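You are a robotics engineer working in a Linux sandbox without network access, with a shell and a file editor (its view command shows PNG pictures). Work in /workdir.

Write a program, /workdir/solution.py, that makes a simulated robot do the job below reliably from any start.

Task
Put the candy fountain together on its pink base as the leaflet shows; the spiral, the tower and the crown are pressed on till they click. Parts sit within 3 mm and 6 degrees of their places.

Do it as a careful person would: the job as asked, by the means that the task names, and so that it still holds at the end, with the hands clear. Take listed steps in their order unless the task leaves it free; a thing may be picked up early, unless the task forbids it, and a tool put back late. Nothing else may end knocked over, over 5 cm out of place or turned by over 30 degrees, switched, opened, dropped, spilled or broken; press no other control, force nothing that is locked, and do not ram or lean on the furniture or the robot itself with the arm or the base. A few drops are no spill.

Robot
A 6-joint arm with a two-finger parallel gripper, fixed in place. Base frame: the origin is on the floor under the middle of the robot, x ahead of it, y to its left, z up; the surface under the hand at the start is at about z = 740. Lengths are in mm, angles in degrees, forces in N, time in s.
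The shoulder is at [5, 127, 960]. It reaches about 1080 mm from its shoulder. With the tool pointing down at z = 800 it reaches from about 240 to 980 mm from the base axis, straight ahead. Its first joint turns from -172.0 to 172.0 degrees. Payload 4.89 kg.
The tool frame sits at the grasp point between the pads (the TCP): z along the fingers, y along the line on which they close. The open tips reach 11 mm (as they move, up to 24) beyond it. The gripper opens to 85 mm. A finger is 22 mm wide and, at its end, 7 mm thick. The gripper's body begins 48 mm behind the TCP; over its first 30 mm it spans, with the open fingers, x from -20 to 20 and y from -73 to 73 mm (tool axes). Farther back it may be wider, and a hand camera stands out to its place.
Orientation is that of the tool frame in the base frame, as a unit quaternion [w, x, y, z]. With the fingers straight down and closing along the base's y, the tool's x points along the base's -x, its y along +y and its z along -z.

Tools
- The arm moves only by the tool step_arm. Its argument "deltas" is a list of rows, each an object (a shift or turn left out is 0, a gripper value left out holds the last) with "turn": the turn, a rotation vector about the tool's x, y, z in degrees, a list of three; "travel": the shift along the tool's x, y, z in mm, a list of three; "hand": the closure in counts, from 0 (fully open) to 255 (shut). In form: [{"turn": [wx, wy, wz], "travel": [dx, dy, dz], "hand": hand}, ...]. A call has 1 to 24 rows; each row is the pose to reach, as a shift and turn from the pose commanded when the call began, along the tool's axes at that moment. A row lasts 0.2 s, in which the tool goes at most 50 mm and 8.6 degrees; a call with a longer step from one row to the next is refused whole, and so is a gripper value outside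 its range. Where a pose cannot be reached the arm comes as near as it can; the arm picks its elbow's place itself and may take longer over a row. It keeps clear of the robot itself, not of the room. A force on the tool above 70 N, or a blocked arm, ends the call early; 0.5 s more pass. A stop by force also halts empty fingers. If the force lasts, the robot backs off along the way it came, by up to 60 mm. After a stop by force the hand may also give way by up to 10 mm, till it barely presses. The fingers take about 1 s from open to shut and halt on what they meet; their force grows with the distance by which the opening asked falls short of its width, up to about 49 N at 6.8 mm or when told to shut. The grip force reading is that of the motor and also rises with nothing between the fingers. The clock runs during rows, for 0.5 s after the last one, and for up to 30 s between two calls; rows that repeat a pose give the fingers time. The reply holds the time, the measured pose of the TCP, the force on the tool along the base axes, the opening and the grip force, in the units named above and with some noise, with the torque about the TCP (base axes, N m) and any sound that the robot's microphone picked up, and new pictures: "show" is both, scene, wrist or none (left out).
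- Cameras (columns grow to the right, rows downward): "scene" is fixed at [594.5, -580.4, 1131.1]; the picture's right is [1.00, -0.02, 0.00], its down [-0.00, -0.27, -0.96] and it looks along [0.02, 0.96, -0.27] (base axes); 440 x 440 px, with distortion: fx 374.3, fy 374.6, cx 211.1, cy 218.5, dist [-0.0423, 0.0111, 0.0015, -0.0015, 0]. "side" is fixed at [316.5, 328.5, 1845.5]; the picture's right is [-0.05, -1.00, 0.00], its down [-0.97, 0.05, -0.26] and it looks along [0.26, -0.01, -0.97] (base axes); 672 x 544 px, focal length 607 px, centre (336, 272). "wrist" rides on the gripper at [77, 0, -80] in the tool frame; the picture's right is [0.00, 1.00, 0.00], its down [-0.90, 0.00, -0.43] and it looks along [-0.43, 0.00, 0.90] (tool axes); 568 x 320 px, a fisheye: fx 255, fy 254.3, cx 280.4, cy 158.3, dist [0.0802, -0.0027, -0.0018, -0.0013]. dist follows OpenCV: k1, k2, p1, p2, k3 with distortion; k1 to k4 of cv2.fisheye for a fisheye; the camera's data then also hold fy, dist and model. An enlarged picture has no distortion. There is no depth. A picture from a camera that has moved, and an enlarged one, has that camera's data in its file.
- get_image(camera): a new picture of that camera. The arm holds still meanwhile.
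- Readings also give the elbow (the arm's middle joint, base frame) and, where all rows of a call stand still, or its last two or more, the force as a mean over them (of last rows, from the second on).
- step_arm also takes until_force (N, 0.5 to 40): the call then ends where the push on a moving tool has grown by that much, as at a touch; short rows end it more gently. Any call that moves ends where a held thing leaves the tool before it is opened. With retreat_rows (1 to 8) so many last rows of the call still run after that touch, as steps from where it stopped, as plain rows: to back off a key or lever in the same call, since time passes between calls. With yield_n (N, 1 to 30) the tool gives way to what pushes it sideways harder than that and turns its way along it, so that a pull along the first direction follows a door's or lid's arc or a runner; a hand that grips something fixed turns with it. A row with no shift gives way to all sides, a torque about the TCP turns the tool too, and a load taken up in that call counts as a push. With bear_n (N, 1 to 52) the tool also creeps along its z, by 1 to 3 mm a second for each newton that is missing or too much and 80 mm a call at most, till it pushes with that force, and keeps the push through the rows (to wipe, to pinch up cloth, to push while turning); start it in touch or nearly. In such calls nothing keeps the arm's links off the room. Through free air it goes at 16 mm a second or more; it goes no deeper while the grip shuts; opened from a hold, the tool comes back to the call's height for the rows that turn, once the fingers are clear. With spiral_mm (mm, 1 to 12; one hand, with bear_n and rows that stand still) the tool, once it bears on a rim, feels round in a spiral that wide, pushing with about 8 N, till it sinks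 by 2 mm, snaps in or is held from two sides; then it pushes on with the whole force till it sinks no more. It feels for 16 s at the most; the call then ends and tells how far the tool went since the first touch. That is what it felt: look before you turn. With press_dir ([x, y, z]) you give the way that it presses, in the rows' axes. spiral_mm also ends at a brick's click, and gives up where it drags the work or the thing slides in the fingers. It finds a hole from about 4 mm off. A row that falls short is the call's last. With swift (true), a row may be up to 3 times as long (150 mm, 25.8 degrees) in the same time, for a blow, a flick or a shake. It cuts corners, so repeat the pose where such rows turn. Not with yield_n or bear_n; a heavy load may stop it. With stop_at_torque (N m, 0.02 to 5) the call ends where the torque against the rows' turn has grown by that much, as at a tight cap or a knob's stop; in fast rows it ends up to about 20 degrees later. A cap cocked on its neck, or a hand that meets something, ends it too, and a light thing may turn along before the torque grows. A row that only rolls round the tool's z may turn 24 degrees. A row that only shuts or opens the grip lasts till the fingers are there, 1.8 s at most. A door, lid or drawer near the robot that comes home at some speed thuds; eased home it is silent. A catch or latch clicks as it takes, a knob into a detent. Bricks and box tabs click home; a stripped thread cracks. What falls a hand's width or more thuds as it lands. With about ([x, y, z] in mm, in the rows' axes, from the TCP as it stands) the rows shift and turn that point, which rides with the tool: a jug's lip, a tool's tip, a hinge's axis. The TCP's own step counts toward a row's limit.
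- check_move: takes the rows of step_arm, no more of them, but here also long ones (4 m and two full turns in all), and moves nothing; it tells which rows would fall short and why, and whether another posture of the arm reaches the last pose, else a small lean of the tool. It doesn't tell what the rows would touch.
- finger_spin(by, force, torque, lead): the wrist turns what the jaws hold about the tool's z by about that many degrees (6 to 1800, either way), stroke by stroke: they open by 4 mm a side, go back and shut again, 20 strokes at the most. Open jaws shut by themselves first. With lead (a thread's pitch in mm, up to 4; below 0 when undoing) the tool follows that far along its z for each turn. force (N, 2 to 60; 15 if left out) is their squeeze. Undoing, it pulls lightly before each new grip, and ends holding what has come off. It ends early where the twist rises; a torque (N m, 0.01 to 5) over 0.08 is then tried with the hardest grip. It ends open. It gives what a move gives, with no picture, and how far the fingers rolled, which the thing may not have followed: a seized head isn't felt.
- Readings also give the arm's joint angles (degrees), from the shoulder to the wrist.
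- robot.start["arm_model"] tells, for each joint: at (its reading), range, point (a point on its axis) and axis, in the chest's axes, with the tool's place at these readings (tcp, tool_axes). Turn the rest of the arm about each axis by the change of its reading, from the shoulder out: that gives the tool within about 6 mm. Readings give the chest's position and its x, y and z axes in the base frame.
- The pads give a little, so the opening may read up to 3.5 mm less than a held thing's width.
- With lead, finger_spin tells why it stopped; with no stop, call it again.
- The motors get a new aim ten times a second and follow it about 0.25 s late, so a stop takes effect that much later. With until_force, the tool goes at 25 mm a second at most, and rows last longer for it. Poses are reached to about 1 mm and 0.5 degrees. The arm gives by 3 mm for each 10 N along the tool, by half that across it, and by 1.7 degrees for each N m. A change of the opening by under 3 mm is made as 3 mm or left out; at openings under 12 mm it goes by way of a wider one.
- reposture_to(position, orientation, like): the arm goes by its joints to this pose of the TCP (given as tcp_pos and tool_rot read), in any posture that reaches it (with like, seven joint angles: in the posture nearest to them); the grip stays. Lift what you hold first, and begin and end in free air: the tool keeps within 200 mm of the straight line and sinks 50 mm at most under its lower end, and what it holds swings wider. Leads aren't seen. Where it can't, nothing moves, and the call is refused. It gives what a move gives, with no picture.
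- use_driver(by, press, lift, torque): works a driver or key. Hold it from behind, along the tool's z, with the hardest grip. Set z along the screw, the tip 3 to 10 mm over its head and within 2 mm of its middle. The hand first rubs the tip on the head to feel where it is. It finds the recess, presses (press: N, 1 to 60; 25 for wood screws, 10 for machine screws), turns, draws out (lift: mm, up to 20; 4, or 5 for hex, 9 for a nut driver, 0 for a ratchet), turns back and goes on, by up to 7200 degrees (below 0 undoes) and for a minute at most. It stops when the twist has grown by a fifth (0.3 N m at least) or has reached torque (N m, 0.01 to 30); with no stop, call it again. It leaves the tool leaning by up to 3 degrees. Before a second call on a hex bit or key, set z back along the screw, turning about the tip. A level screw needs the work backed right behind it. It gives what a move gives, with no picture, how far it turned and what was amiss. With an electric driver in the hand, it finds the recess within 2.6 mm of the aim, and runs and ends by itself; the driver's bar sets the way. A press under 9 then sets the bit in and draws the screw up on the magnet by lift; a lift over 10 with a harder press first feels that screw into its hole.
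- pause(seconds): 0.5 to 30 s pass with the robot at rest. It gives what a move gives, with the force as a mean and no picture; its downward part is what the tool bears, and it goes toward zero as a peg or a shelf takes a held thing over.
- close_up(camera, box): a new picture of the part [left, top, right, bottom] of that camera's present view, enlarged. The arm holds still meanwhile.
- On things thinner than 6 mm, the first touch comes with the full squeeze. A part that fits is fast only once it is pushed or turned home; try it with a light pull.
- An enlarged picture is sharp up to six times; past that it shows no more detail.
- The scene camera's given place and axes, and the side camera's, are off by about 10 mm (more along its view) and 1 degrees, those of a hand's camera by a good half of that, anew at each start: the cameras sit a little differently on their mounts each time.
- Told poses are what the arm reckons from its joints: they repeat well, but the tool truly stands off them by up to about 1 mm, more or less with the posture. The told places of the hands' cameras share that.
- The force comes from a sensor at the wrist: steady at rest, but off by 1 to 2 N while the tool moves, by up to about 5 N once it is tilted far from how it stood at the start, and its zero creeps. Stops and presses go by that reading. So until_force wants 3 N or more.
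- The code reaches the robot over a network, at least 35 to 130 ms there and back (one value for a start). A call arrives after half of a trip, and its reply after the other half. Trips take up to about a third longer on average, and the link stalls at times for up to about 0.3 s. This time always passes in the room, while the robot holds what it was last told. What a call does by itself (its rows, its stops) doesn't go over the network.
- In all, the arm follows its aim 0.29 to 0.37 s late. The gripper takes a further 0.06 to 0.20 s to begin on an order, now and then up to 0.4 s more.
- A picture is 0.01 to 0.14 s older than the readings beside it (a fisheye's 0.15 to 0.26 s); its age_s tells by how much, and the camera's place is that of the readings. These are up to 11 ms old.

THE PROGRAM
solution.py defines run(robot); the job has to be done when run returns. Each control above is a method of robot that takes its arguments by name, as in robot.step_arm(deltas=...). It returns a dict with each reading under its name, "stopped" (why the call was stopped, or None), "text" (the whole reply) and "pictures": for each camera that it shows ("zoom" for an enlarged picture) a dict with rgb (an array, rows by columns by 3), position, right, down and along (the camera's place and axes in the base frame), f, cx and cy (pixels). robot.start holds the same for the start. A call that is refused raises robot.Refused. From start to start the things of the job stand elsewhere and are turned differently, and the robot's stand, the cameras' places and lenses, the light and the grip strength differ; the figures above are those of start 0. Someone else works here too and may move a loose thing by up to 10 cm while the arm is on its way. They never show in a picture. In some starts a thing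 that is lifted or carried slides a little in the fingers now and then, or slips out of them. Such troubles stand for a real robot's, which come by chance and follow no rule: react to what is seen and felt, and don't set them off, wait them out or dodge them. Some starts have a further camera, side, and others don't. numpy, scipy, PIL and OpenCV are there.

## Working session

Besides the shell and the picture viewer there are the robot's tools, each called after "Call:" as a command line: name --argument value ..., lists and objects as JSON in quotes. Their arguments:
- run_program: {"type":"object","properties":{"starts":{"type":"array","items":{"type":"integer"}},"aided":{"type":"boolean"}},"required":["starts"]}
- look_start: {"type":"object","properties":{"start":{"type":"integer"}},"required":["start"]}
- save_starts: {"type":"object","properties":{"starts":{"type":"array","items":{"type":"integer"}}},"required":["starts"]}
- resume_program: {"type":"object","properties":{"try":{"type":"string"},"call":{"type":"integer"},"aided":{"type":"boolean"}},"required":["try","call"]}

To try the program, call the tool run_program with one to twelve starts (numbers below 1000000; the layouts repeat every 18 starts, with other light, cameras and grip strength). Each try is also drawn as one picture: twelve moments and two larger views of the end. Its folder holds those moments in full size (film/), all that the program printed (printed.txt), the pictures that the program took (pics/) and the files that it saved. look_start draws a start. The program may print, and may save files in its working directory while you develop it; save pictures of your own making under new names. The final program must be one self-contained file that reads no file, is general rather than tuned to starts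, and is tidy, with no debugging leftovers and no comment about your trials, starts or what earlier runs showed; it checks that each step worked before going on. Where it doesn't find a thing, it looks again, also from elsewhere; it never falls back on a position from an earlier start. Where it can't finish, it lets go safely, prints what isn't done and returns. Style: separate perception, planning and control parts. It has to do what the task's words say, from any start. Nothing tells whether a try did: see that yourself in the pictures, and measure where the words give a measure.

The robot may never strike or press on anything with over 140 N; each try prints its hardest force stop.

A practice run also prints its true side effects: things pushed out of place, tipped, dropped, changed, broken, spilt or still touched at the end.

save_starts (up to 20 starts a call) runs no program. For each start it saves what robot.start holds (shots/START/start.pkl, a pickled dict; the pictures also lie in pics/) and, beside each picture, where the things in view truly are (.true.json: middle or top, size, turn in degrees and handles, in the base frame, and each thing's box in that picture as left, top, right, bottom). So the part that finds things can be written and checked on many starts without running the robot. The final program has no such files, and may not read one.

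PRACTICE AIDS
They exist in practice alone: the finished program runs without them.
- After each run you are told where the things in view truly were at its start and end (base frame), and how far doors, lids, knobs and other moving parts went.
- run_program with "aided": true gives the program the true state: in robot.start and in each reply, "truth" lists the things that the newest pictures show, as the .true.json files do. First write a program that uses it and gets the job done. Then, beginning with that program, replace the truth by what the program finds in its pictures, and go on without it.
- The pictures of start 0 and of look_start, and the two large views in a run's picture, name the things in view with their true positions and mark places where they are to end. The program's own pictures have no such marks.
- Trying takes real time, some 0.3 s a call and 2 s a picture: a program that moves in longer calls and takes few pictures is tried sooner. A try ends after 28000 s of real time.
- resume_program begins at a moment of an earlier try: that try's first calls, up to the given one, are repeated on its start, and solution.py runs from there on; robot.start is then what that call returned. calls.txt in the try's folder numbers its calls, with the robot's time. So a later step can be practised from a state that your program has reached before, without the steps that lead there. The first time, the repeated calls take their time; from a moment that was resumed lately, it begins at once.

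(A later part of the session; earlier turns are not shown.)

```bash
cd /workdir && cat src/e_kinematics.py src/f_planning.py && cat x_hook.py build.py && ls runs && ls runs/$(ls runs | tail -1) | head -30
```

```text
# ======================================================================================
# Planning: the arm's postures and the room that it needs
# ======================================================================================

ARM_AXIS = np.array([60.0, 0.0, 960.0])     # where the first joint's axis meets the shoulder's
UPPER_ARM, FOREARM, SIDE_STEP, WRIST_STEP, HAND_LENGTH = 425.0, 392.0, 134.0, 100.0, 242.0
LONGEST_REACH = 810.0                       # shoulder to wrist, with the elbow still a little bent
Posture = namedtuple("Posture", "angles ease elbow wrist_1 wrist_2 wrist_3")


def outward(point):
    """The level direction from the robot to a point."""
    return unit((point - ARM_AXIS) * [1, 1, 0])


def tool_down(yaw):
    """Fingers straight down, with the camera looking toward this heading."""
    return np.column_stack([-heading(yaw), heading(yaw + 90), -UP])


def posture_for(tool):
    """How the arm stands for a pose of the tool.

    The angles are the first joint's, the wrist's pitch in the arm's plane and the last two joints'.
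    ease is the least that is left to any limit, in mm or degrees: below 0 the pose is not to be used.
    """
    wrist_3 = tool.at(-HAND_LENGTH)
    span = max(level_distance(wrist_3, ARM_AXIS), SIDE_STEP)
    waist = azimuth(wrist_3 - ARM_AXIS) - np.degrees(np.arcsin(SIDE_STEP / span))
    ahead, left = heading([waist, waist + 90])
    pitch = np.degrees(np.arctan2(-tool.axis @ ahead, -tool.axis[2]))
    hinge = np.cos(np.radians(pitch)) * ahead - np.sin(np.radians(pitch)) * UP
    bend = angle_between(tool.axis, left)
    roll = np.degrees(np.arctan2(tool.R[:, 1] @ hinge, -tool.R[:, 0] @ hinge))
    wrist_2 = wrist_3 - WRIST_STEP * hinge
    wrist_1 = wrist_2 - SIDE_STEP * left
    out, rise = (wrist_1 - ARM_AXIS) @ ahead, (wrist_1 - ARM_AXIS)[2]
    reach = np.hypot(out, rise)
    spread = np.arccos(np.clip((reach ** 2 + UPPER_ARM ** 2 - FOREARM ** 2) / (2 * reach * UPPER_ARM), -1, 1))
    slope = np.arctan2(rise, out) + spread
    elbow = ARM_AXIS + UPPER_ARM * (np.cos(slope) * ahead + np.sin(slope) * UP)
    off_body = UPPER_ARM * np.cos(slope) + np.interp(abs(waist), [30, 65], [210, 80])
    ease = min(LONGEST_REACH - reach, reach - 200, out - 100, off_body, 165 - abs(waist), pitch + 105, 55 - pitch,
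               62 - abs(bend - 90), 170 - abs(roll))
    return Posture(np.array([waist, pitch, bend, roll]), ease, elbow, wrist_1, wrist_2, wrist_3)


def orientation_for(angles):
    """The tool's axes at a posture's angles."""
    waist, pitch, bend, roll = angles
    return turn(UP, waist) @ turn(Y, pitch) @ turn(X, 90 - bend) @ tool_down(-roll)


@lru_cache(maxsize=None)
def hand_balls(opening):
    """The hand and its camera as balls (x, y, z, radius) in the tool's frame."""
    balls = [(0, 0, -115, 42), (0, 0, -145, 42), (0, 0, -175, 44), (0, 0, -205, 46), (83, 0, -92, 23),
             (58, 0, -104, 18), (-45, 0, -93, 22), (-45, 0, -113, 22)]
    for low, high in finger_boxes(opening):
        corners = lattice(*(np.linspace(a, b, int(np.ceil((b - a) / 14)) + 1) for a, b in zip(low, high)))
        balls += [(*corner, 0.0) for corner in corners]
    return np.array(balls, float)


def arm_balls(posture):
    """The arm's links as balls in the base frame."""
    elbow, wrist_1, wrist_2, wrist_3 = posture[2:]
    left = (wrist_2 - wrist_1) / SIDE_STEP
    links = [(wrist_3, wrist_2, 54, 3), (wrist_2 - 45 * left, wrist_1, 58, 3), (wrist_1, elbow, 48, 8),
             (elbow, elbow + 140 * left, 72, 3)]
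    return np.vstack([np.linspace([*a, radius], [*b, radius], count) for a, b, radius, count in links])


# ======================================================================================
# Planning: ways through the room, and poses for looking, gripping and setting down
# ======================================================================================

COMFORT = 25.0      # the gap that free moves try to keep from things
GRID = 25.0         # the spacing of the poses on a route
LIFT = 50.0         # how far a part is lifted off the table
Load = namedtuple("Load", "shape grip")                     # grip: the part's frame in the tool's
Grasp = namedtuple("Grasp", "tool hold pitch")
Clearance = namedtuple("Clearance", "ease gap low")         # to the arm's limits, to things and to the table


class Room:
    """What the arm has to keep clear of: the table, blocks for walls and clutter, and the parts."""

    def __init__(self):
        self.table, self.blocks, self.parts = TABLE_HEIGHT, [], {}

    def without(self, *shapes):
        return {shape: pose for shape, pose in self.parts.items() if shape not in shapes}

    def clearance(self, tool, opening, load=None, apart=()):
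        """How free the arm, the hand and its load stand at a pose; some parts may be left out of account."""
        posture = posture_for(tool)
        balls = np.vstack([placed_hand(tool, opening, load), arm_balls(posture)])
        gaps = [(block.distance(balls[:, :3]) - balls[:, 3]).min() for block in self.blocks]
        gaps += [gap_to(shape, pose, balls) for shape, pose in self.without(*apart).items()]
        return Clearance(posture.ease, min(gaps, default=np.inf), (balls[:, 2] - balls[:, 3]).min() - self.table)


def placed_hand(tool, opening, load=None):
    """The hand and its load as balls in the base frame."""
    balls = hand_balls(round(opening))
    if load:
        balls = np.vstack([balls, np.pad(load.grip.points(load.shape.bulk), ((0, 0), (0, 1)))])
    return np.column_stack([tool.points(balls[:, :3]), balls[:, 3]])


def gap_to(shape, pose, balls):
    """The least room between some balls and a part."""
    near = balls[np.linalg.norm(balls[:, :3] - pose.at(shape.height / 2), axis=1) - balls[:, 3] < shape.size + 70]
    return (shape.distance(pose.local(near[:, :3])) - near[:, 3]).min(initial=np.inf)


def cheapest_path(first, last, neighbours, toll, estimate):
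    """A greedy best-first search.  A node's toll is only worked out once the search comes to it."""
    frontier, parents = [(0.0, 0.0, first, first, True)], {}
    while frontier and last not in parents and len(parents) < 4000:
        _, cost, node, parent, paid = heapq.heappop(frontier)
        if node in parents:
            continue
        if paid:
            parents[node] = parent
            for other in neighbours(node):
                heapq.heappush(frontier, (cost + 1 + 2 * estimate(other), cost + 1, other, node, False))
        elif np.isfinite(toll(node)):
            heapq.heappush(frontier, (cost + toll(node) + 2 * estimate(node), cost + toll(node), node, parent, True))
    if last not in parents:
        raise Setback("there is no free way for the arm")
    path = [last]
    while path[-1] != first:
        path.append(parents[path[-1]])
    return path[::-1]


def route(room, start, goal, opening, load=None):
    """Poses that lead clear of everything to a goal.  A node is a stage of the straight way, and a detour."""
    angles = np.array([posture_for(end).angles for end in (start, goal)])
    climb = round((goal.p[2] - start.p[2]) / GRID)
    way = goal.p - start.p - climb * GRID * UP
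    stages = int(max(np.linalg.norm(way) / GRID, np.abs(angles[1] - angles[0]).max() / 10.0)) + 1
    last = (stages, 0, 0, climb)
    ends = [room.clearance(end, opening, load) for end in (start, goal)]
    least = np.minimum(np.min(ends, axis=0) - 1.0, (0.0, 6.0, 20.0))
    cruise = LIFT - 10.0 if load else 140.0
    sidesteps = [(0, 0, 0), *map(tuple, np.vstack([np.eye(3), -np.eye(3)]).astype(int).tolist())]

    def frame(node):
        share = node[0] / stages
        return Frame(start.p + share * way + GRID * np.array(node[1:]),
                     orientation_for(angles[0] + share * (angles[1] - angles[0])))

    @lru_cache(maxsize=None)
    def toll(node):
        free = room.clearance(frame(node), opening, load)
        if (np.array(free) < least).any():
            return np.inf
        if node[:3] in ((0, 0, 0), (stages, 0, 0)):
            return (min(COMFORT, max(ends[node[0] > 0].gap, 2.0)) / max(free.gap, 2.0)) ** 4
        return (COMFORT / max(free.gap, 2.0)) ** 4 + max(cruise - free.low, 0.0) / 15.0

    def neighbours(node):
        stage, x, y, z = node
        return [(stage + on, x + dx, y + dy, z + dz) for on in (0, 1) for dx, dy, dz in sidesteps
                if stage + on <= stages]

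    path = cheapest_path((0, 0, 0, 0), last, neighbours, toll, lambda node: np.abs(np.subtract(node, last)).sum())
    return [frame(node) for node in path[1:-1]] + [goal]


def staging(room, start, goal, opening, load):
    """The free pose nearest to a goal on the level way to it, so that a load is only raised at the last."""
    for share in np.linspace(1.0, 0.0, 40):
        frame = Frame(start.p + share * (goal.p - start.p) * [1, 1, 0], goal.R)
        free = room.clearance(frame, opening, load)
        if free.ease > 3 and free.gap > 1.5 * COMFORT and free.low > 20:
            return frame
    return start


def viewpoint(room, camera, target, distance, elevation, yaw, opening):
    """A free pose from which the camera looks at a point about as asked; yaw counts from the robot's outward."""
    changes = lattice([0, 50, 100, 170, 250], range(-40, 21, 10), range(-90, 91, 15))
    others = {shape: pose for shape, pose in room.parts.items() if level_distance(pose.p, target) > shape.size}
    for farther, higher, further_round in changes[np.argsort(np.abs(changes) @ [0.2, 1.0, 0.35], kind="stable")]:
        tilt = elevation + higher - 90 + angle_between(camera.axis, UP)
        axes = tool_down(azimuth(outward(target)) + yaw + further_round) @ turn(Y, tilt)
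        eye = target - (distance + farther) * axes @ camera.axis
        tool = Frame(eye - axes @ camera.p, axes)
        if elevation + higher < 25 or posture_for(tool).ease < 8:
            continue
        free, sight = room.clearance(tool, opening), np.linspace(eye, target + 5 * UP, 30)
        if (free.gap > 1.2 * COMFORT and free.low > 60
                and all(shape.distance(pose.local(sight)).min() > 8 for shape, pose in others.items())):
            return tool
    raise Setback("a place can't be looked at from anywhere")


def hand_on(pose, hold, spin, pitch, table):
    """The tool's pose for a hold on a part.  At pitch 0 the hand comes along the part's axis, from its top."""
    lean = abs(np.sin(np.radians(pitch)))
    axes = pose.R @ tool_down(spin) @ turn(Y, pitch)
    across = unit(axes[:, 2] - (axes[:, 2] @ pose.axis) * pose.axis)
    tips = pose.at(hold.low + 11 * lean) + min(10.0, 25 * lean) * across
    lowest = tips[2] - np.abs(axes[2, :2]) @ [11, hold.width / 2 + hold.play + 7.5]
    back = max(table + 1.5 - lowest, 0.0) / max(-axes[2, 2], 0.1)
    return Frame(tips - (back + tip_reach(hold.width)) * axes[:, 2], axes)


def contact_length(pose, hold, tool):
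    """Along how much of a hold's band the pads would lie."""
    line = tool.local(pose.p + np.linspace(*hold.band, 20)[:, None] * pose.axis)
    depth = tip_reach(hold.width) - line[:, 2]
    return float(np.mean((np.abs(line[:, 0]) < 10.5) & (depth > 0.5) & (depth < 36)) * np.ptp(hold.band))


def approach_to(tool):
    """The pose from which the hand goes straight in to a grasp, and to which it draws back."""
    return Frame(tool.at(-55.0 - 30.0 * np.hypot(*tool.axis[:2])), tool.R)


def regrasps_left(step, hold, pitch):
    """How often a part held so has to be set down before it can go on the fountain."""
    if hold is step.holds[0] and abs(pitch) <= step.steepest:
        return 0
    return 1 if abs(pitch) <= 45 else 2


def plan_grasp(room, step, pose, most_regrasps=2, carriers=()):
    """The best way to take a part where it is, or None.  The fingers may come close to the parts that carry it."""
    close = {**{shape: room.parts[shape] for shape in carriers}, step.shape: pose}
    if pose.tilt > 20:
        pose = Frame(pose.p, turn(UP, azimuth(pose.axis)) @ turn(Y, pose.tilt))
    for regrasps in range(most_regrasps + 1):
        options = []
        for hold, pitch, spin in product(step.holds, range(-135, 136, 15), range(0, 360, 10)):
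            if regrasps_left(step, hold, pitch) != regrasps or abs(abs(pitch) - pose.tilt) > 55:
                continue
            tool = hand_on(pose, hold, spin, pitch, room.table)
            posture, contact = posture_for(tool), contact_length(pose, hold, tool)
            slant = 180 - tool.tilt
            if (posture.ease < 0 or slant > 55 or abs(tool.R[2, 1]) > 0.4
                    or contact < min(4.0, 0.6 * np.ptp(hold.band))):
                continue
            opening = hold.width + 2 * hold.play
            poses = tool, approach_to(tool), tool.shifted(LIFT * UP)
            ease, gap, low = np.min([room.clearance(each, opening, apart=close) for each in poses], axis=0)
            hand = placed_hand(Frame(tool.at(-3.0), tool.R), opening)
            own_gap = min(gap_to(*part, hand) for part in close.items())
            shut_gap = gap_to(step.shape, pose, placed_hand(tool, hold.width + 3))
            if ease > 0 and gap > 4 and low > 0.5 and own_gap > 0.4 and shut_gap > -0.3:
                merit = (2 * min(gap, 20) + 8 * min(own_gap, 4) + min(ease, 12) + min(contact, 10)
                         - 0.1 * abs(posture.angles[3]) - 0.5 * slant - 60 * abs(tool.R[2, 1]))
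                options.append((merit, Grasp(tool, hold, pitch)))
        if options:
            return max(options, key=lambda option: option[0])[1]
    return None


def carried_along(tool, hold, old, new):
    """A grasp's pose, corrected for a resting part's newly measured pose."""
    middle = np.mean(hold.band)
    yaw = azimuth(new.axis) - azimuth(old.axis) if 20 < old.tilt < 160 else 0.0
    return tool.turned(turn(UP, yaw), old.at(middle)).shifted(new.at(middle) - old.at(middle))


def plan_set_down(room, places, step, tool, opening, load):
    """The tool's pose for setting a load down close by, upright if the grip allows, so that it is easier to take."""
    held = tool @ load.grip
    upright = angle_between(load.grip.axis, -UP) < 52
    rest = min(step.shape.rests, key=lambda pose: abs(pose.tilt - (0 if upright else held.tilt)))
    attitude = turn(UP, -azimuth(held.axis)) @ held.R
    rest = Frame(rest.p, swing(attitude[:, 2], rest.axis) @ attitude)
    radii = np.linalg.norm((places - ARM_AXIS)[:, :2], axis=1)
    costs = np.linalg.norm((places - held.at(step.shape.height / 2))[:, :2], axis=1)
    costs += 3 * np.maximum(np.abs(radii - 600) - 170, 0)
    for place in places[np.argsort(costs)[:250]] * [1, 1, 0] + room.table * UP:
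        options = []
        for yaw in range(0, 360, 20):
            pose = Frame(place, turn(UP, yaw)) @ rest
            goal = pose @ load.grip.inverse
            poses = goal, approach_to(goal), goal.shifted(LIFT * UP)
            if min(posture_for(each).ease for each in poses) > 8:
                if min(room.clearance(each, opening + 16, load).gap for each in poses) > 1.2 * COMFORT:
                    change = np.abs(posture_for(goal).angles - posture_for(tool).angles) @ [0, 2, 2, 1]
                    options.append((change, pose, goal))
        for _, pose, goal in sorted(options, key=lambda option: option[0])[:6]:
            if plan_grasp(room, step, pose, 0 if upright else 1):
                return goal
    raise Setback(f"there is no place to set the {step.shape.name} down")


def best_turn(room, goal, axis_point, rise, tool, opening, apart):
    """A pose of the tool turned round an upright axis till it is free, also higher up, and easy to come to."""
    options = []
    for yaw in range(0, 360, 15):
        turned = goal.turned(turn(UP, yaw), axis_point)
        ease, gap, _ = np.min([room.clearance(turned.shifted(lift * UP), opening, apart=apart)
                               for lift in (0, rise)], axis=0)
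        angles = posture_for(turned).angles
        if ease > 0 and gap > 4:
            effort = abs(angles[3] - posture_for(tool).angles[3]) + abs(angles[3]) + abs(angles[2] - 90)
            options.append((effort - 8 * min(gap, 30) - 4 * min(ease, 15), turned))
    if not options:
        raise Setback("there is no room for the hand over the fountain")
    return min(options, key=lambda option: option[0])[1]
# ---------------- development hook ----------------
import time as _time, pickle as _pickle, traceback as _tb
np.set_printoptions(precision=1,suppress=True,linewidth=200)
_log=open('log.txt','w'); _S={'t':0,'n':0,'v':0,'truth':{},'t0':_time.time(),'depth':0,'w':None}
_NAMES={'base':'fountain base','basin':'fountain basin','seal':'spindle seal','spiral':'spiral feeder','tower':'fountain tower','guide':'spiral guide','crown':'fountain crown'}
def _L(*a): print(f"[{_S['n']:3d} {_S['t']:5.0f}s]",*a,file=_log,flush=True)
class _Spy:
    def __init__(s,r): s.r=r; s.start=r.start; s.Refused=r.Refused
    def __getattr__(s,k):
        f=getattr(s.r,k)
        def g(**kw):
            rep=f(**kw); _S['n']+=1; _S['t']=rep.get('time_s',_S['t'])
            for t in rep.get('truth') or []:
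                o=_S['truth'].get(t['name']); _S['truth'][t['name']]=t
                if o and np.linalg.norm(np.subtract(o['centre'],t['centre']))>15 and t['foot_top_z'][0]<755 and o['foot_top_z'][0]<755: _L('  ~truth moved',t['name'],o['centre'],'->',t['centre'],t['tilt'])
            if k=='step_arm':
                ex=[x for x in rep['text'].split('\n') if x.split(':')[0] not in('time_s','tcp_pos','tool_rot','wrist_force','ft_torque','opening','grip_force','joint angles','elbow','chest position','chest axes',"joints allow a turn about the tool's z of",'mean force','truth') and x.strip()]
                opt={a:b for a,b in kw.items() if a not in('deltas','press_dir')}
                if opt or ex or 'hand' in kw['deltas'][0]:
                    _L('   arm',opt or kw['deltas'][0].get('hand',''),np.array(rep['tcp_pos']),'F',np.array(rep['wrist_force']),'o',rep['opening'],'|'.join(ex).replace('the force on the tool changed by as much as was asked','TOUCH').replace("; the commanded pose now lies on the row's line, as far along as the tool got",'')[:300])
            return rep
        return g
def _ov(view,group,others,text):
    im=np.asarray(view.picture['rgb'])[:,:,::-1].astype(np.uint8).copy()
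    P,N,o,w=edge_terms(view,group,others,0.7)
    if len(P):
        for u,ww in zip(view.project(P),w): cv2.circle(im,(int(u[0]*16),int(u[1]*16)),18,(0,255,0) if ww>0.4 else (255,0,255),-1,cv2.LINE_AA,4)
    cv2.putText(im,text,(3,im.shape[0]-8),0,0.7,(0,255,255),2)
    cv2.imwrite(f"o{view.id:03d}_{text.split()[1]}.jpg",im)
_vi=View.__init__
def _vinit(s,picture,mount,tool,opening):
    _vi(s,picture,mount,tool,opening); _S['v']+=1; s.id=_S['v']
    w=_S['w']
    _pickle.dump({'pic':{**picture,'rgb':cv2.imencode('.png',np.asarray(picture['rgb']))[1]},'p':tool.p,'R':tool.R,'opening':opening,'mount':mount,'call':_S['n'],'truth':dict(_S['truth']),
        'parts':{k.name:tuple(v) for k,v in w.room.parts.items()},'load':w.load and (w.load.shape.name,tuple(w.load.grip)),'table':w.room.table},open(f'v{s.id:03d}.pkl','wb'))
View.__init__=_vinit
def _tr(shape,pose):
    t=_S['truth'].get(_NAMES.get(shape.name,shape.name))
    return f"err {pose.at(shape.height/2)-t['centre']} tt {t['tilt']}" if t else ''
def _fitlog(name,oi):
    f=globals()[name]
    def g(view,shape,*a,**k):
        _S['depth']+=1; r=f(view,shape,*a,**k); _S['depth']-=1
        if _S['depth']==0 and r:
            ex=''
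            if name=='fit_held':
                gr=view.tool.inverse@r.pose; ex=f"slid {gr.at(shape.height)-a[0].at(shape.height)} {angle_between(gr.axis,a[0].axis):.1f}deg"
            if name=='fit_on_axis': ex=f"off {r.pose.p-a[0].p}"
            _L(f"  v{view.id} {name} {shape.name} m={r.match:.2f} n={r.count} {r.pose.p} tilt {r.pose.tilt:.1f}",ex,_tr(shape,r.pose))
            _ov(view,{shape:r.pose},a[oi],f"v{view.id} {shape.name.split()[0]} {r.match:.2f}")
        return r
    globals()[name]=g
for _n in ('fit_resting','fit_held','fit_on_axis'): _fitlog(_n,-1)
_spot=spot
def spot(view,masks,shape,*a):
    _S['depth']+=1; r=_spot(view,masks,shape,*a); _S['depth']-=1
    if r: _L(f"  v{view.id} spot {shape.name} m={r.match:.2f} n={r.count} {r.pose.p} tilt {r.pose.tilt:.0f}")
    return r
_fg=fit_group
def fit_group(view,group,others,reach):
    g,m,c=_fg(view,group,others,reach); _L(f"  v{view.id} group m={m:.2f} n={c} shift {g[BASE].p-group[BASE].p}"); _ov(view,g,others,f"v{view.id} group {m:.2f}"); return g,m,c
_cal=calibrate
def calibrate(*a):
    r=_cal(*a); _L('  calibrate',np.degrees(r[0][:3]).round(2).tolist(),r[0][3:],r[1].p,np.round(r[2],2).tolist()); return r
_route=route
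def route(room,start,goal,opening,load=None):
    t=_time.time(); r=_route(room,start,goal,opening,load); t=_time.time()-t
    c=np.array([room.clearance(f,opening,load) for f in r]).min(axis=0)
    if t>1 or c[1]<15: _L(f"  route {len(r)} nodes {t:.1f}s min ease/gap/low {c} to {goal.p}")
    return r
_pg=plan_grasp
def plan_grasp(room,step,pose,*a,**k):
    t=_time.time(); r=_pg(room,step,pose,*a,**k)
    if not a: _L(f"  grasp {r and (r.hold.width,r.pitch,r.tool.p,posture_for(r.tool).angles)} {_time.time()-t:.1f}s")
    return r
def _trace(cls,name):
    f=getattr(cls,name)
    def g(s,*a,**k):
        _L(name,*[x.shape.name if isinstance(x,Step) else x.name if isinstance(x,Shape) else x for x in a if isinstance(x,(Step,Shape,np.ndarray)) and np.size(x if isinstance(x,np.ndarray) else 0)<4])
        try: return f(s,*a,**k)
        except Setback as e: _L('!! SETBACK in',name,e); raise
    setattr(cls,name,g)
for _c,_ns in ((Scout,'scan locate look_over'),(Assembly,'do take put_on press_home recover inspect'),(Worker,'set_down')):
    for _n in _ns.split(): _trace(_c,_n)
def _mapimg(M,room,name):
    im=np.zeros(M.blur.shape+(3,),np.uint8); im[np.isfinite(M.blur)]=60; im[M.bare]=(40,90,140); o=M.outline(); im[o&M.covered]=(170,170,170); im[o&~M.bare&np.isfinite(M.blur)]=(255,255,255)
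    for b in room.blocks: im[np.abs(b.distance(M.cells.reshape(-1,3)+UP*10)).reshape(o.shape)<3]=(0,0,255)
    for sh,p in room.parts.items():
        c=((p.at(sh.height/2)-M.cells[0,0])/M.CELL); cv2.circle(im,(int(c[1]),int(c[0])),int(sh.radius/M.CELL),(0,200,0),1)
    cv2.circle(im,(280,280),5,(0,255,0),-1); cv2.imwrite(name,im[::-1,::-1])
_ub=Scout.update_blocks
def _ubw(s):
    _ub(s); _S['m']=_S.get('m',0)+1; _mapimg(s.map,s.room,f"map{_S['m']:02d}.png")
Scout.update_blocks=_ubw
_wi=Worker.__init__
def _winit(s,robot): _wi(s,robot); _S['w']=s
Worker.__init__=_winit
_run=run
def run(robot):
    try: _run(_Spy(robot))
    except Exception: _L(_tb.format_exc()); raise
    finally: _L('real time',round(_time.time()-_S['t0']),'cpu',round(_time.process_time()),'views',_S['v'])
"""python3 build.py [dev files...] -> solution.py (sources, then optional development hooks)"""
import sys, glob
s=''.join(open(f).read() for f in sorted(glob.glob('/workdir/src/*.py')))
for f in sys.argv[1:]: s+='\n\n'+open(f).read()
compile(s,'solution.py','exec'); open('/workdir/solution.py','w').write(s); print(len(s.splitlines()),'lines')
002_start0
003_start0
005_start0
006_start0
007_start0
007_start3
007_start9
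008_start0
009_start0
010_start0
011_start0
012_start0
013_start0
014_start0
015_start18
015_start19
015_start20
015_start21
015_start22
015_start23
015_start24
015_start25
015_start26
016_start22
017_start22
018_start0
019_start0
calls.txt
film
film.png
pics
printed.txt
solution.py
```

```bash
cd /workdir; ls runs/018_start0 | head -150 | tr '\n' ' '; ls runs/019_start0 | tr '\n' ' '
```

```text
calls.txt film film.png log.txt map01.png map02.png map03.png map04.png map05.png map06.png map07.png map08.png map09.png map10.png map11.png map12.png map13.png map14.png map15.png map16.png map17.png o008_seal.jpg o010_spiral.jpg o012_medium.jpg o014_base.jpg o018_basin.jpg o020_large.jpg o021_guide.jpg o024_small.jpg o025_crown.jpg o030_tower.jpg o039_basin.jpg o041_basin.jpg o042_basin.jpg o043_group.jpg o044_group.jpg o045_basin.jpg o046_seal.jpg o047_seal.jpg o048_seal.jpg o049_group.jpg o050_group.jpg o051_seal.jpg o052_group.jpg o053_seal.jpg o054_spiral.jpg o055_spiral.jpg o056_spiral.jpg o057_group.jpg o058_group.jpg o059_spiral.jpg o060_group.jpg o061_spiral.jpg o062_tower.jpg o063_tower.jpg o064_tower.jpg o065_tower.jpg o066_tower.jpg o067_tower.jpg o069_tower.jpg o070_tower.jpg o071_tower.jpg o072_tower.jpg o073_tower.jpg o074_tower.jpg o075_tower.jpg o076_tower.jpg o077_tower.jpg o078_group.jpg o079_group.jpg o080_tower.jpg o081_large.jpg o082_large.jpg o083_large.jpg o084_group.jpg o085_large.jpg o086_group.jpg o087_large.jpg o088_group.jpg o089_large.jpg o090_large.jpg o091_large.jpg o092_large.jpg o093_group.jpg o094_group.jpg o095_large.jpg o096_medium.jpg o097_medium.jpg o098_medium.jpg o100_medium.jpg o101_medium.jpg o102_medium.jpg o103_group.jpg o104_group.jpg o105_medium.jpg o106_small.jpg o107_small.jpg o108_small.jpg o109_small.jpg o110_small.jpg o111_group.jpg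 o112_small.jpg o113_group.jpg o114_small.jpg o115_group.jpg o116_group.jpg o117_small.jpg o118_guide.jpg o119_guide.jpg o120_guide.jpg o121_group.jpg o122_guide.jpg o123_group.jpg o124_guide.jpg o125_group.jpg o126_group.jpg o127_guide.jpg o128_crown.jpg o129_crown.jpg o130_crown.jpg o131_group.jpg o132_group.jpg o133_crown.jpg o134_group.jpg o135_crown.jpg pics printed.txt solution.py v001.pkl v002.pkl v003.pkl v004.pkl v005.pkl v006.pkl v007.pkl v008.pkl v009.pkl v010.pkl v011.pkl v012.pkl v013.pkl v014.pkl v015.pkl v016.pkl v017.pkl v018.pkl v019.pkl v020.pkl v021.pkl v022.pkl calls.txt film film.png pics printed.txt solution.py 
```

```bash
cd /workdir && cut -c1-190 runs/018_start0/log.txt | sed -n 1,200p
```

```text
[  7    10s] look_over
[ 13    20s] scan [408.1 375.  740. ]
[ 15    24s]   v7 spot seal m=0.89 n=65 [416.2 375.5 739.8] tilt 0
[ 16    24s]   v8 fit_resting seal m=0.94 n=65 [416.1 375.3 740. ] tilt 0.2  err [ 5.1 -3.7  0.5] tt 0
[ 16    24s] scan [273.2 524.6 740. ]
[ 18    29s]   v9 spot spiral m=0.72 n=159 [283.8 515.2 755.9] tilt 0
[ 19    29s]   v10 fit_resting spiral m=0.76 n=159 [283.8 515.2 755.1] tilt 0.6  err [ 5.8 -3.3  2.9] tt 0
[ 19    29s] scan [672.2 100.2 740. ]
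[ 21    36s]   v11 spot medium tier m=0.87 n=91 [675.5 102.7 738.7] tilt 0
[ 22    36s]   v12 fit_resting medium tier m=0.76 n=91 [674.5 102.3 739.9] tilt 0.6  err [ 2.6 -6.6  0.4] tt 0
[ 22    36s] scan [597.5 384.8 740. ]
[ 24    42s]   v13 spot base m=0.83 n=198 [590.  379.7 740.9] tilt 1
[ 25    42s]   v14 fit_resting base m=0.84 n=198 [590.  379.5 740.9] tilt 0.9  err [ 7.5 -1.9  1.4] tt 0
[ 25    42s] scan [201.9 660.8 740. ]
[ 27    48s] scan [338.1 600.  740. ]
[ 29    54s] scan [501.2 574.8 740. ]
[ 31    58s]   v17 spot basin m=0.92 n=168 [485.4 555.9 741.3] tilt 1
[ 32    58s]   v18 fit_resting basin m=0.95 n=168 [485.3 555.8 741.2] tilt 0.9  err [ 5.4 -2.9  1.2] tt 0
[ 32    58s] scan [749.6 253.6 740. ]
[ 34    65s]   v19 spot large tier m=0.88 n=105 [748.3 255.8 739.7] tilt 0
[ 35    65s]   v20 fit_resting large tier m=0.74 n=105 [747.4 255.3 740.6] tilt 0.7  err [ 2.6 -5.5  0.7] tt 0
[ 35    65s]   v19 spot guide m=0.81 n=106 [859.9 304.7 734.2] tilt 0
[ 36    65s]   v21 fit_resting guide m=0.87 n=106 [857.5 303.5 736.5] tilt 0.4  err [ 4.5 -5.5 -3.5] tt 0
[ 36    65s] scan [275.8 737.5 740. ]
[ 38    73s] scan [843.  112.7 740. ]
[ 41    83s]   v23 spot small tier m=0.90 n=79 [843.1 113.6 738.9] tilt 0
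[ 42    83s]   v24 fit_resting small tier m=0.83 n=79 [842.2 113.4 739.8] tilt 0.6  err [ 2.3 -6.5 -0.2] tt 0
[ 42    83s]   v23 spot crown m=0.64 n=169 [938.5 158.4 738.9] tilt 1
[ 43    83s]   v25 fit_resting crown m=0.81 n=169 [938.1 158.2 738.9] tilt 1.0  err [ 2.3 -6.7 -1.5] tt 0
[ 43    83s] scan [655.  572.5 740. ]
[ 45    90s] scan [833.  412.7 740. ]
[ 47    96s] scan [463.5 790.9 740. ]
[ 49   103s] scan [456.4 826.6 740. ]
[ 51   107s]   v29 spot tower m=0.63 n=228 [433.9 727.7 766.9] tilt 89
[ 52   107s]   v30 fit_resting tower m=0.64 n=228 [433.7 727.7 765.7] tilt 88.7  err [5.9 0.3 2.2] tt 90
[ 68   136s]   calibrate [-0.99, 0.35, -0.35] [ 4.7 -5.6  0.1] [585.7 384.6 740.5] [0.14, 0.12, 0.12, 0.14, 0.13, 0.09, 0.1, 0.11]
[ 68   136s]   v8 fit_resting seal m=0.94 n=65 [410.8 379.3 740.4] tilt 0.1  err [-0.2  0.3  0.9] tt 0
[ 68   136s]   v10 fit_resting spiral m=0.74 n=161 [277.7 517.4 754.4] tilt 0.3  err [-0.5 -1.9  2.1] tt 0
[ 68   136s]   v12 fit_resting medium tier m=0.76 n=91 [672.3 108.6 740.5] tilt 0.2  err [ 0.3 -0.4  1. ] tt 0
[ 68   136s]   v18 fit_resting basin m=0.94 n=168 [480.  559.4 740.6] tilt 0.0  err [-0.   0.4  0.6] tt 0
[ 68   136s]   v20 fit_resting large tier m=0.74 n=105 [744.3 261.1 741. ] tilt 0.2  err [-0.7  0.2  1.1] tt 0
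[ 68   136s]   v21 fit_resting guide m=0.87 n=106 [853.5 310.  739.4] tilt 0.1  err [ 0.5  1.  -0.6] tt 0
[ 68   136s]   v24 fit_resting small tier m=0.83 n=79 [840.  119.7 740.7] tilt 0.3  err [ 0.1 -0.3  0.7] tt 0
[ 68   136s]   v25 fit_resting crown m=0.81 n=169 [936.2 165.4 740.8] tilt 0.1  err [0.2 0.4 0.4] tt 0
[ 68   136s]   v30 fit_resting tower m=0.68 n=228 [428.  726.3 763.4] tilt 88.4  err [-0.4 -0.9  0.2] tt 90
[ 68   136s] do basin
[ 68   136s] locate basin
[ 71   146s]   v39 fit_resting basin m=0.94 n=167 [479.8 559.2 740.9] tilt 0.1  err [-0.2  0.2  0.9] tt 0
[ 72   146s] take basin
[ 72   146s]   grasp (20.8, 0, array([479.8, 559.1, 769.4]), array([ 42. ,  -0.1,  90. , -23.9])) 0.1s
[ 73   148s]    arm 176 [447.8 516.  956.3] F [ 0.5  0.2 -0.3] o 26.5 
[ 75   150s]   v41 fit_resting basin m=0.95 n=134 [480.  559.4 740.1] tilt 0.0  err [-0.   0.4  0.2] tt 0
[ 79   157s]    arm {'until_force': 4.0} [479.9 558.7 768.7] F [-0.8 -0.5 -0.5] o 26.5 
[ 83   162s]    arm 255 [479.1 558.5 768.7] F [-0.3  0.   0.1] o 19.0 
[ 84   164s] put_on basin
[ 85   166s]   route 8 nodes 0.0s min ease/gap/low [55.  12.2 75.7] to [584.5 384.2 876.1]
[ 87   169s]   v42 fit_held basin m=0.95 n=95 [584.2 383.4 841.7] tilt 0.2 slid [0.5 0.1 6.3] 0.2deg err [ 0.2  0.4 -0.3] tt 0
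[ 88   169s]   v43 group m=0.00 n=0 shift [-4. -4.  0.]
[ 92   178s]    arm {'until_force': 4.0} [585.4 384.  827.2] F [-1.1  0.3 -0.7] o 19.0 stopped in row 22: TOUCH
[ 93   181s]    arm {'bear_n': 5.0} [585.6 384.1 826.8] F [-0.2  0.1  3.1] o 19.0 
[ 96   184s]    arm 181 [585.6 384.1 827.3] F [-1.1  0.2  0.7] o 24.8 
[ 97   186s] inspect basin
[ 99   190s]    arm 0 [527.1 341.8 974.3] F [ 0.   0.3 -0.3] o 85.3 
[100   190s]   v44 group m=0.65 n=45 shift [-0.2  0.  -0. ]
[101   190s]   v45 fit_on_axis basin m=0.89 n=160 [586.2 384.5 792.4] tilt 0.0 off [ 0.5 -0.1 -0.4] err [-0.8  0.5  0.4] tt 0
[101   190s] do seal
[101   190s] locate seal
[103   193s]   v46 fit_resting seal m=0.94 n=65 [410.9 379.6 740.4] tilt 0.0  err [-0.1  0.6  0.9] tt 0
[103   193s] take seal
[103   193s]   grasp (20, 0, array([410.9, 379.6, 766.3]), array([32.2, -0. , 90. ,  2.2])) 0.1s
[104   195s]    arm 159 [397.8 365.1 866.9] F [ 0.3 -0.1 -0.1] o 31.6 
[106   196s]   v47 fit_resting seal m=0.93 n=65 [411.1 379.2 740.4] tilt 0.1  err [0.  0.2 0.9] tt 0
[110   204s]    arm {'until_force': 4.0} [410.3 379.7 766. ] F [-0.8  0.2  0.5] o 31.6 
[114   208s]    arm 200 [410.3 379.8 766.1] F [-0.1 -0.6 -0.1] o 19.0 
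[115   210s] put_on seal
[116   212s]   route 8 nodes 0.0s min ease/gap/low [54.7 12.3 76.1] to [585.  385.2 873.2]
[118   214s]   v48 fit_held seal m=0.85 n=46 [585.4 384.7 846.7] tilt 0.3 slid [-0.   0.7  0.4] 0.1deg err [ 0.4 -0.3  0.2] tt 0
[119   214s]   v49 group m=0.87 n=143 shift [ 0.2 -0.1 -0.1]
[123   221s]    arm {'until_force': 4.0} [585.3 384.5 850.6] F [-0.9 -0.5 -2.2] o 19.0 stopped in row 12: TOUCH
[124   222s]    arm 162 [585.4 384.5 851.8] F [-1.   0.2 -0.3] o 31.3 
[125   224s] inspect seal
[127   227s]    arm 0 [559.2 365.9 918.9] F [-0.4  0.3 -0.1] o 85.3 
[128   227s]   v50 group m=0.79 n=190 shift [ 0.2 -0.   0.3]
[129   227s]   v51 fit_on_axis seal m=0.93 n=62 [586.3 384.5 832.9] tilt 0.5 off [ 0.3  0.  23.8] err [0.4 0.5 0.4] tt 1
[129   227s] press_home seal
[130   229s]    arm 222 [559.2 365.9 918.9] F [-0.7  0.5 -0.3] o 10.5 
[135   237s]    arm {'until_force': 4.0} [587.  384.5 865.9] F [-0.7 -0.1  0.6] o 10.5 stopped in row 13: TOUCH
[136   240s]    arm {'bear_n': 15} [587.3 384.7 863.3] F [-3.6 -1.5 15.5] o 10.5 
[137   243s]    arm {'bear_n': 24} [587.3 384.7 851.7] F [-4.5 -1.9 18.9] o 10.9 
[138   246s]    arm {'bear_n': 32} [587.7 385.1 841.6] F [-4.5 -3.2 32.9] o 10.9 
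[143   253s] inspect seal
[145   256s]    arm 0 [559.9 365.7 920.6] F [-0.2  0.  -0.4] o 85.3 
[146   256s]   v52 group m=0.87 n=183 shift [-0.   0.2 -0.3]
[147   256s]   v53 fit_on_axis seal m=0.92 n=53 [586.4 384.8 808.5] tilt 0.1 off [ 0.4  0.1 -0.4] err [-0.6 -0.2  0. ] tt 0
[147   256s] do spiral
[147   256s] locate spiral
[149   260s]   v54 fit_resting spiral m=0.70 n=147 [277.9 518.  753.3] tilt 0.1  err [-0.2 -1.1  1.1] tt 0
[149   260s] take spiral
[149   260s]   grasp (7, 0, array([277.8, 517.8, 872.3]), array([53.4, -0.1, 90. , -4.8])) 0.7s
[150   262s]    arm 174 [261.4 478.3 980. ] F [ 0.1 -0.4 -0.1] o 27.2 
[152   264s]   v55 fit_resting spiral m=0.73 n=139 [278.  518.2 753.1] tilt 0.1  err [-0.1 -0.9  0.8] tt 0
[156   271s]    arm {'until_force': 4.0} [277.9 517.8 871.7] F [-0.5  0.5  0.5] o 27.2 
[160   276s]    arm 255 [277.9 518.  871.8] F [-0.2 -0.1  0.2] o 6.8 
[161   278s] put_on spiral
[162   281s]   route 7 nodes 0.0s min ease/gap/low [55.2 12.  87. ] to [586.  384.6 966.2]
[164   283s]   v56 fit_held spiral m=0.69 n=113 [586.1 384.9 847.3] tilt 0.2 slid [-0.5 -0.   0.3] 0.2deg err [ 0.1 -0.3  0.1] tt 0
[165   283s]   v57 group m=0.87 n=193 shift [ 0.1  0.  -0.1]
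[169   290s]    arm {'until_force': 4.0} [585.3 384.5 938.5] F [-0.1 -0.3  0.5] o 6.8 stopped in row 14: TOUCH
[170   293s]    arm {'bear_n': 24.0} [585.3 384.3 937. ] F [-5.9 -2.5 25.6] o 6.8 heard: snap
[175   299s]    arm 175 [585.3 384.4 937. ] F [-0.2  0.2  0.3] o 26.9 
[176   301s] inspect spiral
[178   304s]    arm 0 [ 539.   350.1 1018. ] F [ 0.   0.4 -0.1] o 85.3 
[179   304s]   v58 group m=0.87 n=170 shift [-0.3 -0.1 -0.1]
[180   304s]   v59 fit_on_axis spiral m=0.69 n=166 [585.  384.2 819.6] tilt 0.3 off [-0.8 -0.4  2.1] err [-1.3 -1.   2.4] tt 0
[180   304s] press_home spiral
[181   307s]    arm 255 [ 539.   350.1 1018. ] F [-0.2  0.3  0. ] o 0.0 
[186   315s]    arm {'until_force': 4.0} [583.2 387.4 953.7] F [0.3 0.1 1.3] o 0.0 
[187   318s]    arm {'bear_n': 15} [583.3 387.5 953.6] F [-2.2 -0.7 15.1] o 0.0 
[188   321s]    arm {'bear_n': 24} [583.3 387.6 953.5] F [-4.4 -1.6 25.5] o 0.0 
[189   324s]    arm {'bear_n': 32} [583.3 387.6 953.4] F [-5.4 -2.1 31.6] o 0.0 
[190   327s]    arm {'bear_n': 40} [583.3 387.6 953.4] F [-6.5 -2.7 39.8] o 0.0 
[191   330s]    arm {'bear_n': 50} [583.1 387.6 953.3] F [-6.6 -3.3 49.9] o 0.0 
[192   334s]    arm {'bear_n': 50} [583.2 387.6 953.3] F [-6.5 -3.3 49.7] o 0.0 
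[197   340s] inspect spiral
[199   343s]    arm 0 [ 537.9  349.9 1016.6] F [-0.3  0.5 -0.4] o 84.7 
[200   343s]   v60 group m=0.87 n=168 shift [ 0.3 -0.2  0.1]
[201   343s]   v61 fit_on_axis spiral m=0.70 n=167 [585.2 383.9 819.5] tilt 0.3 off [-0.9 -0.4  1.9] err [-1.1 -1.3  2.3] tt 0
[201   343s] do tower
[201   343s] locate tower
[203   348s]   v62 fit_resting tower m=0.78 n=234 [428.6 727.1 766.1] tilt 90.4  err [-0.2  0.   0.6] tt 90
[203   348s] take tower
[203   348s]   grasp (50, -90, array([438., 763., 777.]), array([ 54.6,   0.4,  90.1, -20.6])) 0.8s
[204   350s]    arm 63 [435.4 740.9 950.6] F [ 0.   1.  -0.3] o 63.9 
[206   352s]   v63 fit_resting tower m=0.80 n=222 [428.6 727.3 765.8] tilt 90.3  err [-0.2  0.2  0.4] tt 90
[210   359s]    arm {'until_force': 4.0} [438.3 763.7 777. ] F [-0.3  0.2  0.1] o 63.9 
[214   365s]    arm 255 [437.3 763.8 777.6] F [ 0.2 -0.1 -0.1] o 49.6 
[215   367s] set_down tower
[218   374s]   v64 fit_held tower m=0.59 n=131 [430.  719.7 789.4] tilt 89.5 slid [-0.4  0.7  0.3] 0.4deg err [-0.2 -0.9 -0. ] tt 89
[222   381s]    arm {'until_force': 4.0} [395.9 708.5 777.5] F [-0.2  0.1  0.1] o 49.6 stopped in row 13: TOUCH
[223   382s]    arm 64 [395.9 708.4 777.5] F [-0.3  0.  -0.1] o 63.6 
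[224   385s] locate tower
[227   393s]    arm 0 [351.7 654.6 949. ] F [ 0.6 -0.1  0. ] o 85.3 
[228   393s]   v65 fit_resting tower m=0.83 n=276 [432.2 717.8 765.9] tilt 90.1  err [-0.1  0.3  0.8] tt 90
[228   393s] take tower
[228   393s]   grasp (44, 45, array([356. , 686.4, 776.6]), array([ 61.9, -46. , 107.3,  43.2])) 0.2s
[229   395s]    arm 81 [351.7 654.7 949. ] F [0.7 0.1 0. ] o 58.5 
[229   395s]   route 8 nodes 0.0s min ease/gap/low [42.9 11.3 54.7] to [310.6 650.3 827.9]
[231   399s]   v66 fit_resting tower m=0.83 n=266 [433.3 718.  765.9] tilt 90.1  err [1.1 0.4 0.8] tt 90
[235   408s]    arm {'until_force': 4.0} [357.2 687.  776.6] F [-0.9 -1.8  0.4] o 58.5 
[239   413s]    arm 255 [356.9 686.2 776.7] F [-1.  -1.1  0.1] o 43.2 
[240   415s]   ~truth moved fountain tower [372.0, 696.0, 765.0] -> [336.0, 703.0, 765.0] 90
[240   415s]    arm  [357.  686.2 826.8] F [-0.7 -1.6 -0.3] o 29.9 stopped in row 8: the held thing left the tool; the commanded pose is now the measured one
[240   415s] !! SETBACK in take stopped in row 8: the held thing left the tool; the commanded pose is now the measured one
[240   415s] recover tower
[241   416s]    arm 135 [357.  686.2 826.8] F [-0.7 -1.6 -0.5] o 39.4 
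[241   416s] locate tower
[243   422s]    arm 0 [353.6 652.1 949.6] F [ 0.   0.2 -0.7] o 85.3 
[244   422s]   v67 fit_resting tower m=0.09 n=276 [430.7 713.1 764.9] tilt 90.6  err [33.1 -8.3 -0.8] tt 90
[244   422s] scan [373.2 696.4 765.5]
[246   424s]   v68 spot tower m=0.83 n=274 [394.4 729.4 766.5] tilt 90
[247   424s]   v69 fit_resting tower m=0.84 n=274 [394.4 729.4 766. ] tilt 90.5  err [-0.4  0.2  0.4] tt 90
[247   424s] take tower
[247   424s]   grasp (50, 105, array([366.4, 715.5, 776. ]), array([52. ,  8.2, 74.5, 26.4])) 1.1s
[248   428s]    arm 63 [352.6 650.  931.6] F [-0.4  0.2  0.3] o 63.9 
[250   431s]   v70 fit_resting tower m=0.81 n=205 [394.3 729.8 765.6] tilt 90.3  err [-0.5  0.5  0.3] tt 90
[254   438s]    arm {'until_force': 4.0} [366.6 715.8 776.3] F [ 0.8 -0.4  0.1] o 63.9 
[258   444s]    arm 255 [366.7 715.5 775.5] F [ 0.2  0.3 -0.2] o 49.3 
[259   446s] set_down tower
[261   448s]   v71 fit_held tower m=0.68 n=163 [401.8 692.8 793.1] tilt 91.9 slid [-2.5 -0.8  2.4] 2.4deg err [-0.4 -0.1 -0. ] tt 92
[265   454s]   ~truth moved fountain tower [342.0, 670.0, 785.0] -> [342.0, 671.0, 765.0] 90
[265   454s]    arm {'until_force': 4.0} [372.5 680.1 774.1] F [ 0.3 -0.1  0. ] o 49.3 stopped in row 13: TOUCH
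[266   456s]    arm 65 [372.5 680.  774.1] F [0.  0.  0.1] o 63.2 
[267   458s] locate tower
[269   462s]    arm 0 [324.  626.7 949.2] F [ 0.1  0.6 -0.7] o 85.3 
[270   462s]   v72 fit_resting tower m=0.83 n=276 [401.5 695.3 765.9] tilt 90.1  err [ 0.1 -0.   0.8] tt 90
[270   462s] take tower
[270   462s]   grasp (44, 45, array([325.2, 664.2, 776.6]), array([ 63.7, -45.5, 108.7,  44.7])) 0.2s
[271   464s]    arm 81 [324.  626.7 949.2] F [ 0.   0.7 -0.8] o 58.1 
[271   464s]   route 8 nodes 0.0s min ease/gap/low [41.3  5.2 54.7] to [279.8 628.3 828. ]
[273   468s]   v73 fit_resting tower m=0.84 n=266 [402.4 695.5 765.5] tilt 90.1  err [1.  0.1 0.4] tt 90
[277   477s]    arm {'until_force': 4.0} [325.9 665.4 776.4] F [-0.2 -1.9  0.2] o 58.1 
[281   482s]    arm 255 [325.6 664.2 776.3] F [-0.4 -0.6  0. ] o 43.5 
[282   484s] set_down tower
[282   484s]   route 13 nodes 0.1s min ease/gap/low [13.1 12.4 21.3] to [338.  658.6 848.3]
[285   491s]   v74 fit_held tower m=0.95 n=67 [341.8 676.2 764.9] tilt 2.7 slid [-0.6 -0.5  0.4] 2.8deg err [ 0.7  2.4 -1.1] tt 1
[289   498s]    arm {'until_force': 4.0} [338.7 660.1 823.6] F [-0.6 -0.5  0.2] o 43.5 stopped in row 13: TOUCH
[290   499s]    arm 82 [338.7 660.2 823.7] F [-0.5 -0.7  0.1] o 57.5 
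[291   502s] locate tower
[294   512s]    arm 0 [321.6 629.6 987.4] F [-0.1  0.3 -0.5] o 85.3 
[295   512s]   v75 fit_resting tower m=0.74 n=276 [340.8 669.6 739.5] tilt 0.1  err [-0.2  0.5 -0.5] tt 0
[295   512s] take tower
[295   512s]   grasp (32, 0, array([340.7, 669.4, 870.2]), array([56.6, -0.1, 90. , -3.5])) 0.1s
[296   514s]    arm 117 [321.6 629.6 987.4] F [ 0.1  0.2 -0.6] o 46.2 
[298   515s]   v76 fit_resting tower m=0.76 n=270 [341.1 669.3 740.1] tilt 0.2  err [-0.   0.2  0.1] tt 0
[302   522s]    arm {'until_force': 4.0} [340.8 669.2 871. ] F [-0.2 -0.2  0.4] o 46.2 
[306   527s]    arm 255 [340.8 668.2 871.2] F [-0.4  0.3 -0.3] o 31.6 
[307   529s] put_on tower
[310   535s]   v77 fit_held tower m=0.66 n=224 [587.2 383.1 942.1] tilt 0.1 slid [-0.4 -0.7  0.7] 0.0deg err [ 0.3 -0.   0.1] tt 0
[311   535s]   v78 group m=0.75 n=184 shift [0.2 0.4 0.4]
[315   544s]    arm {'until_force': 4.0} [ 585.5  384.5 1014.5] F [ 0.4 -0.1 -0.8] o 31.6 
```

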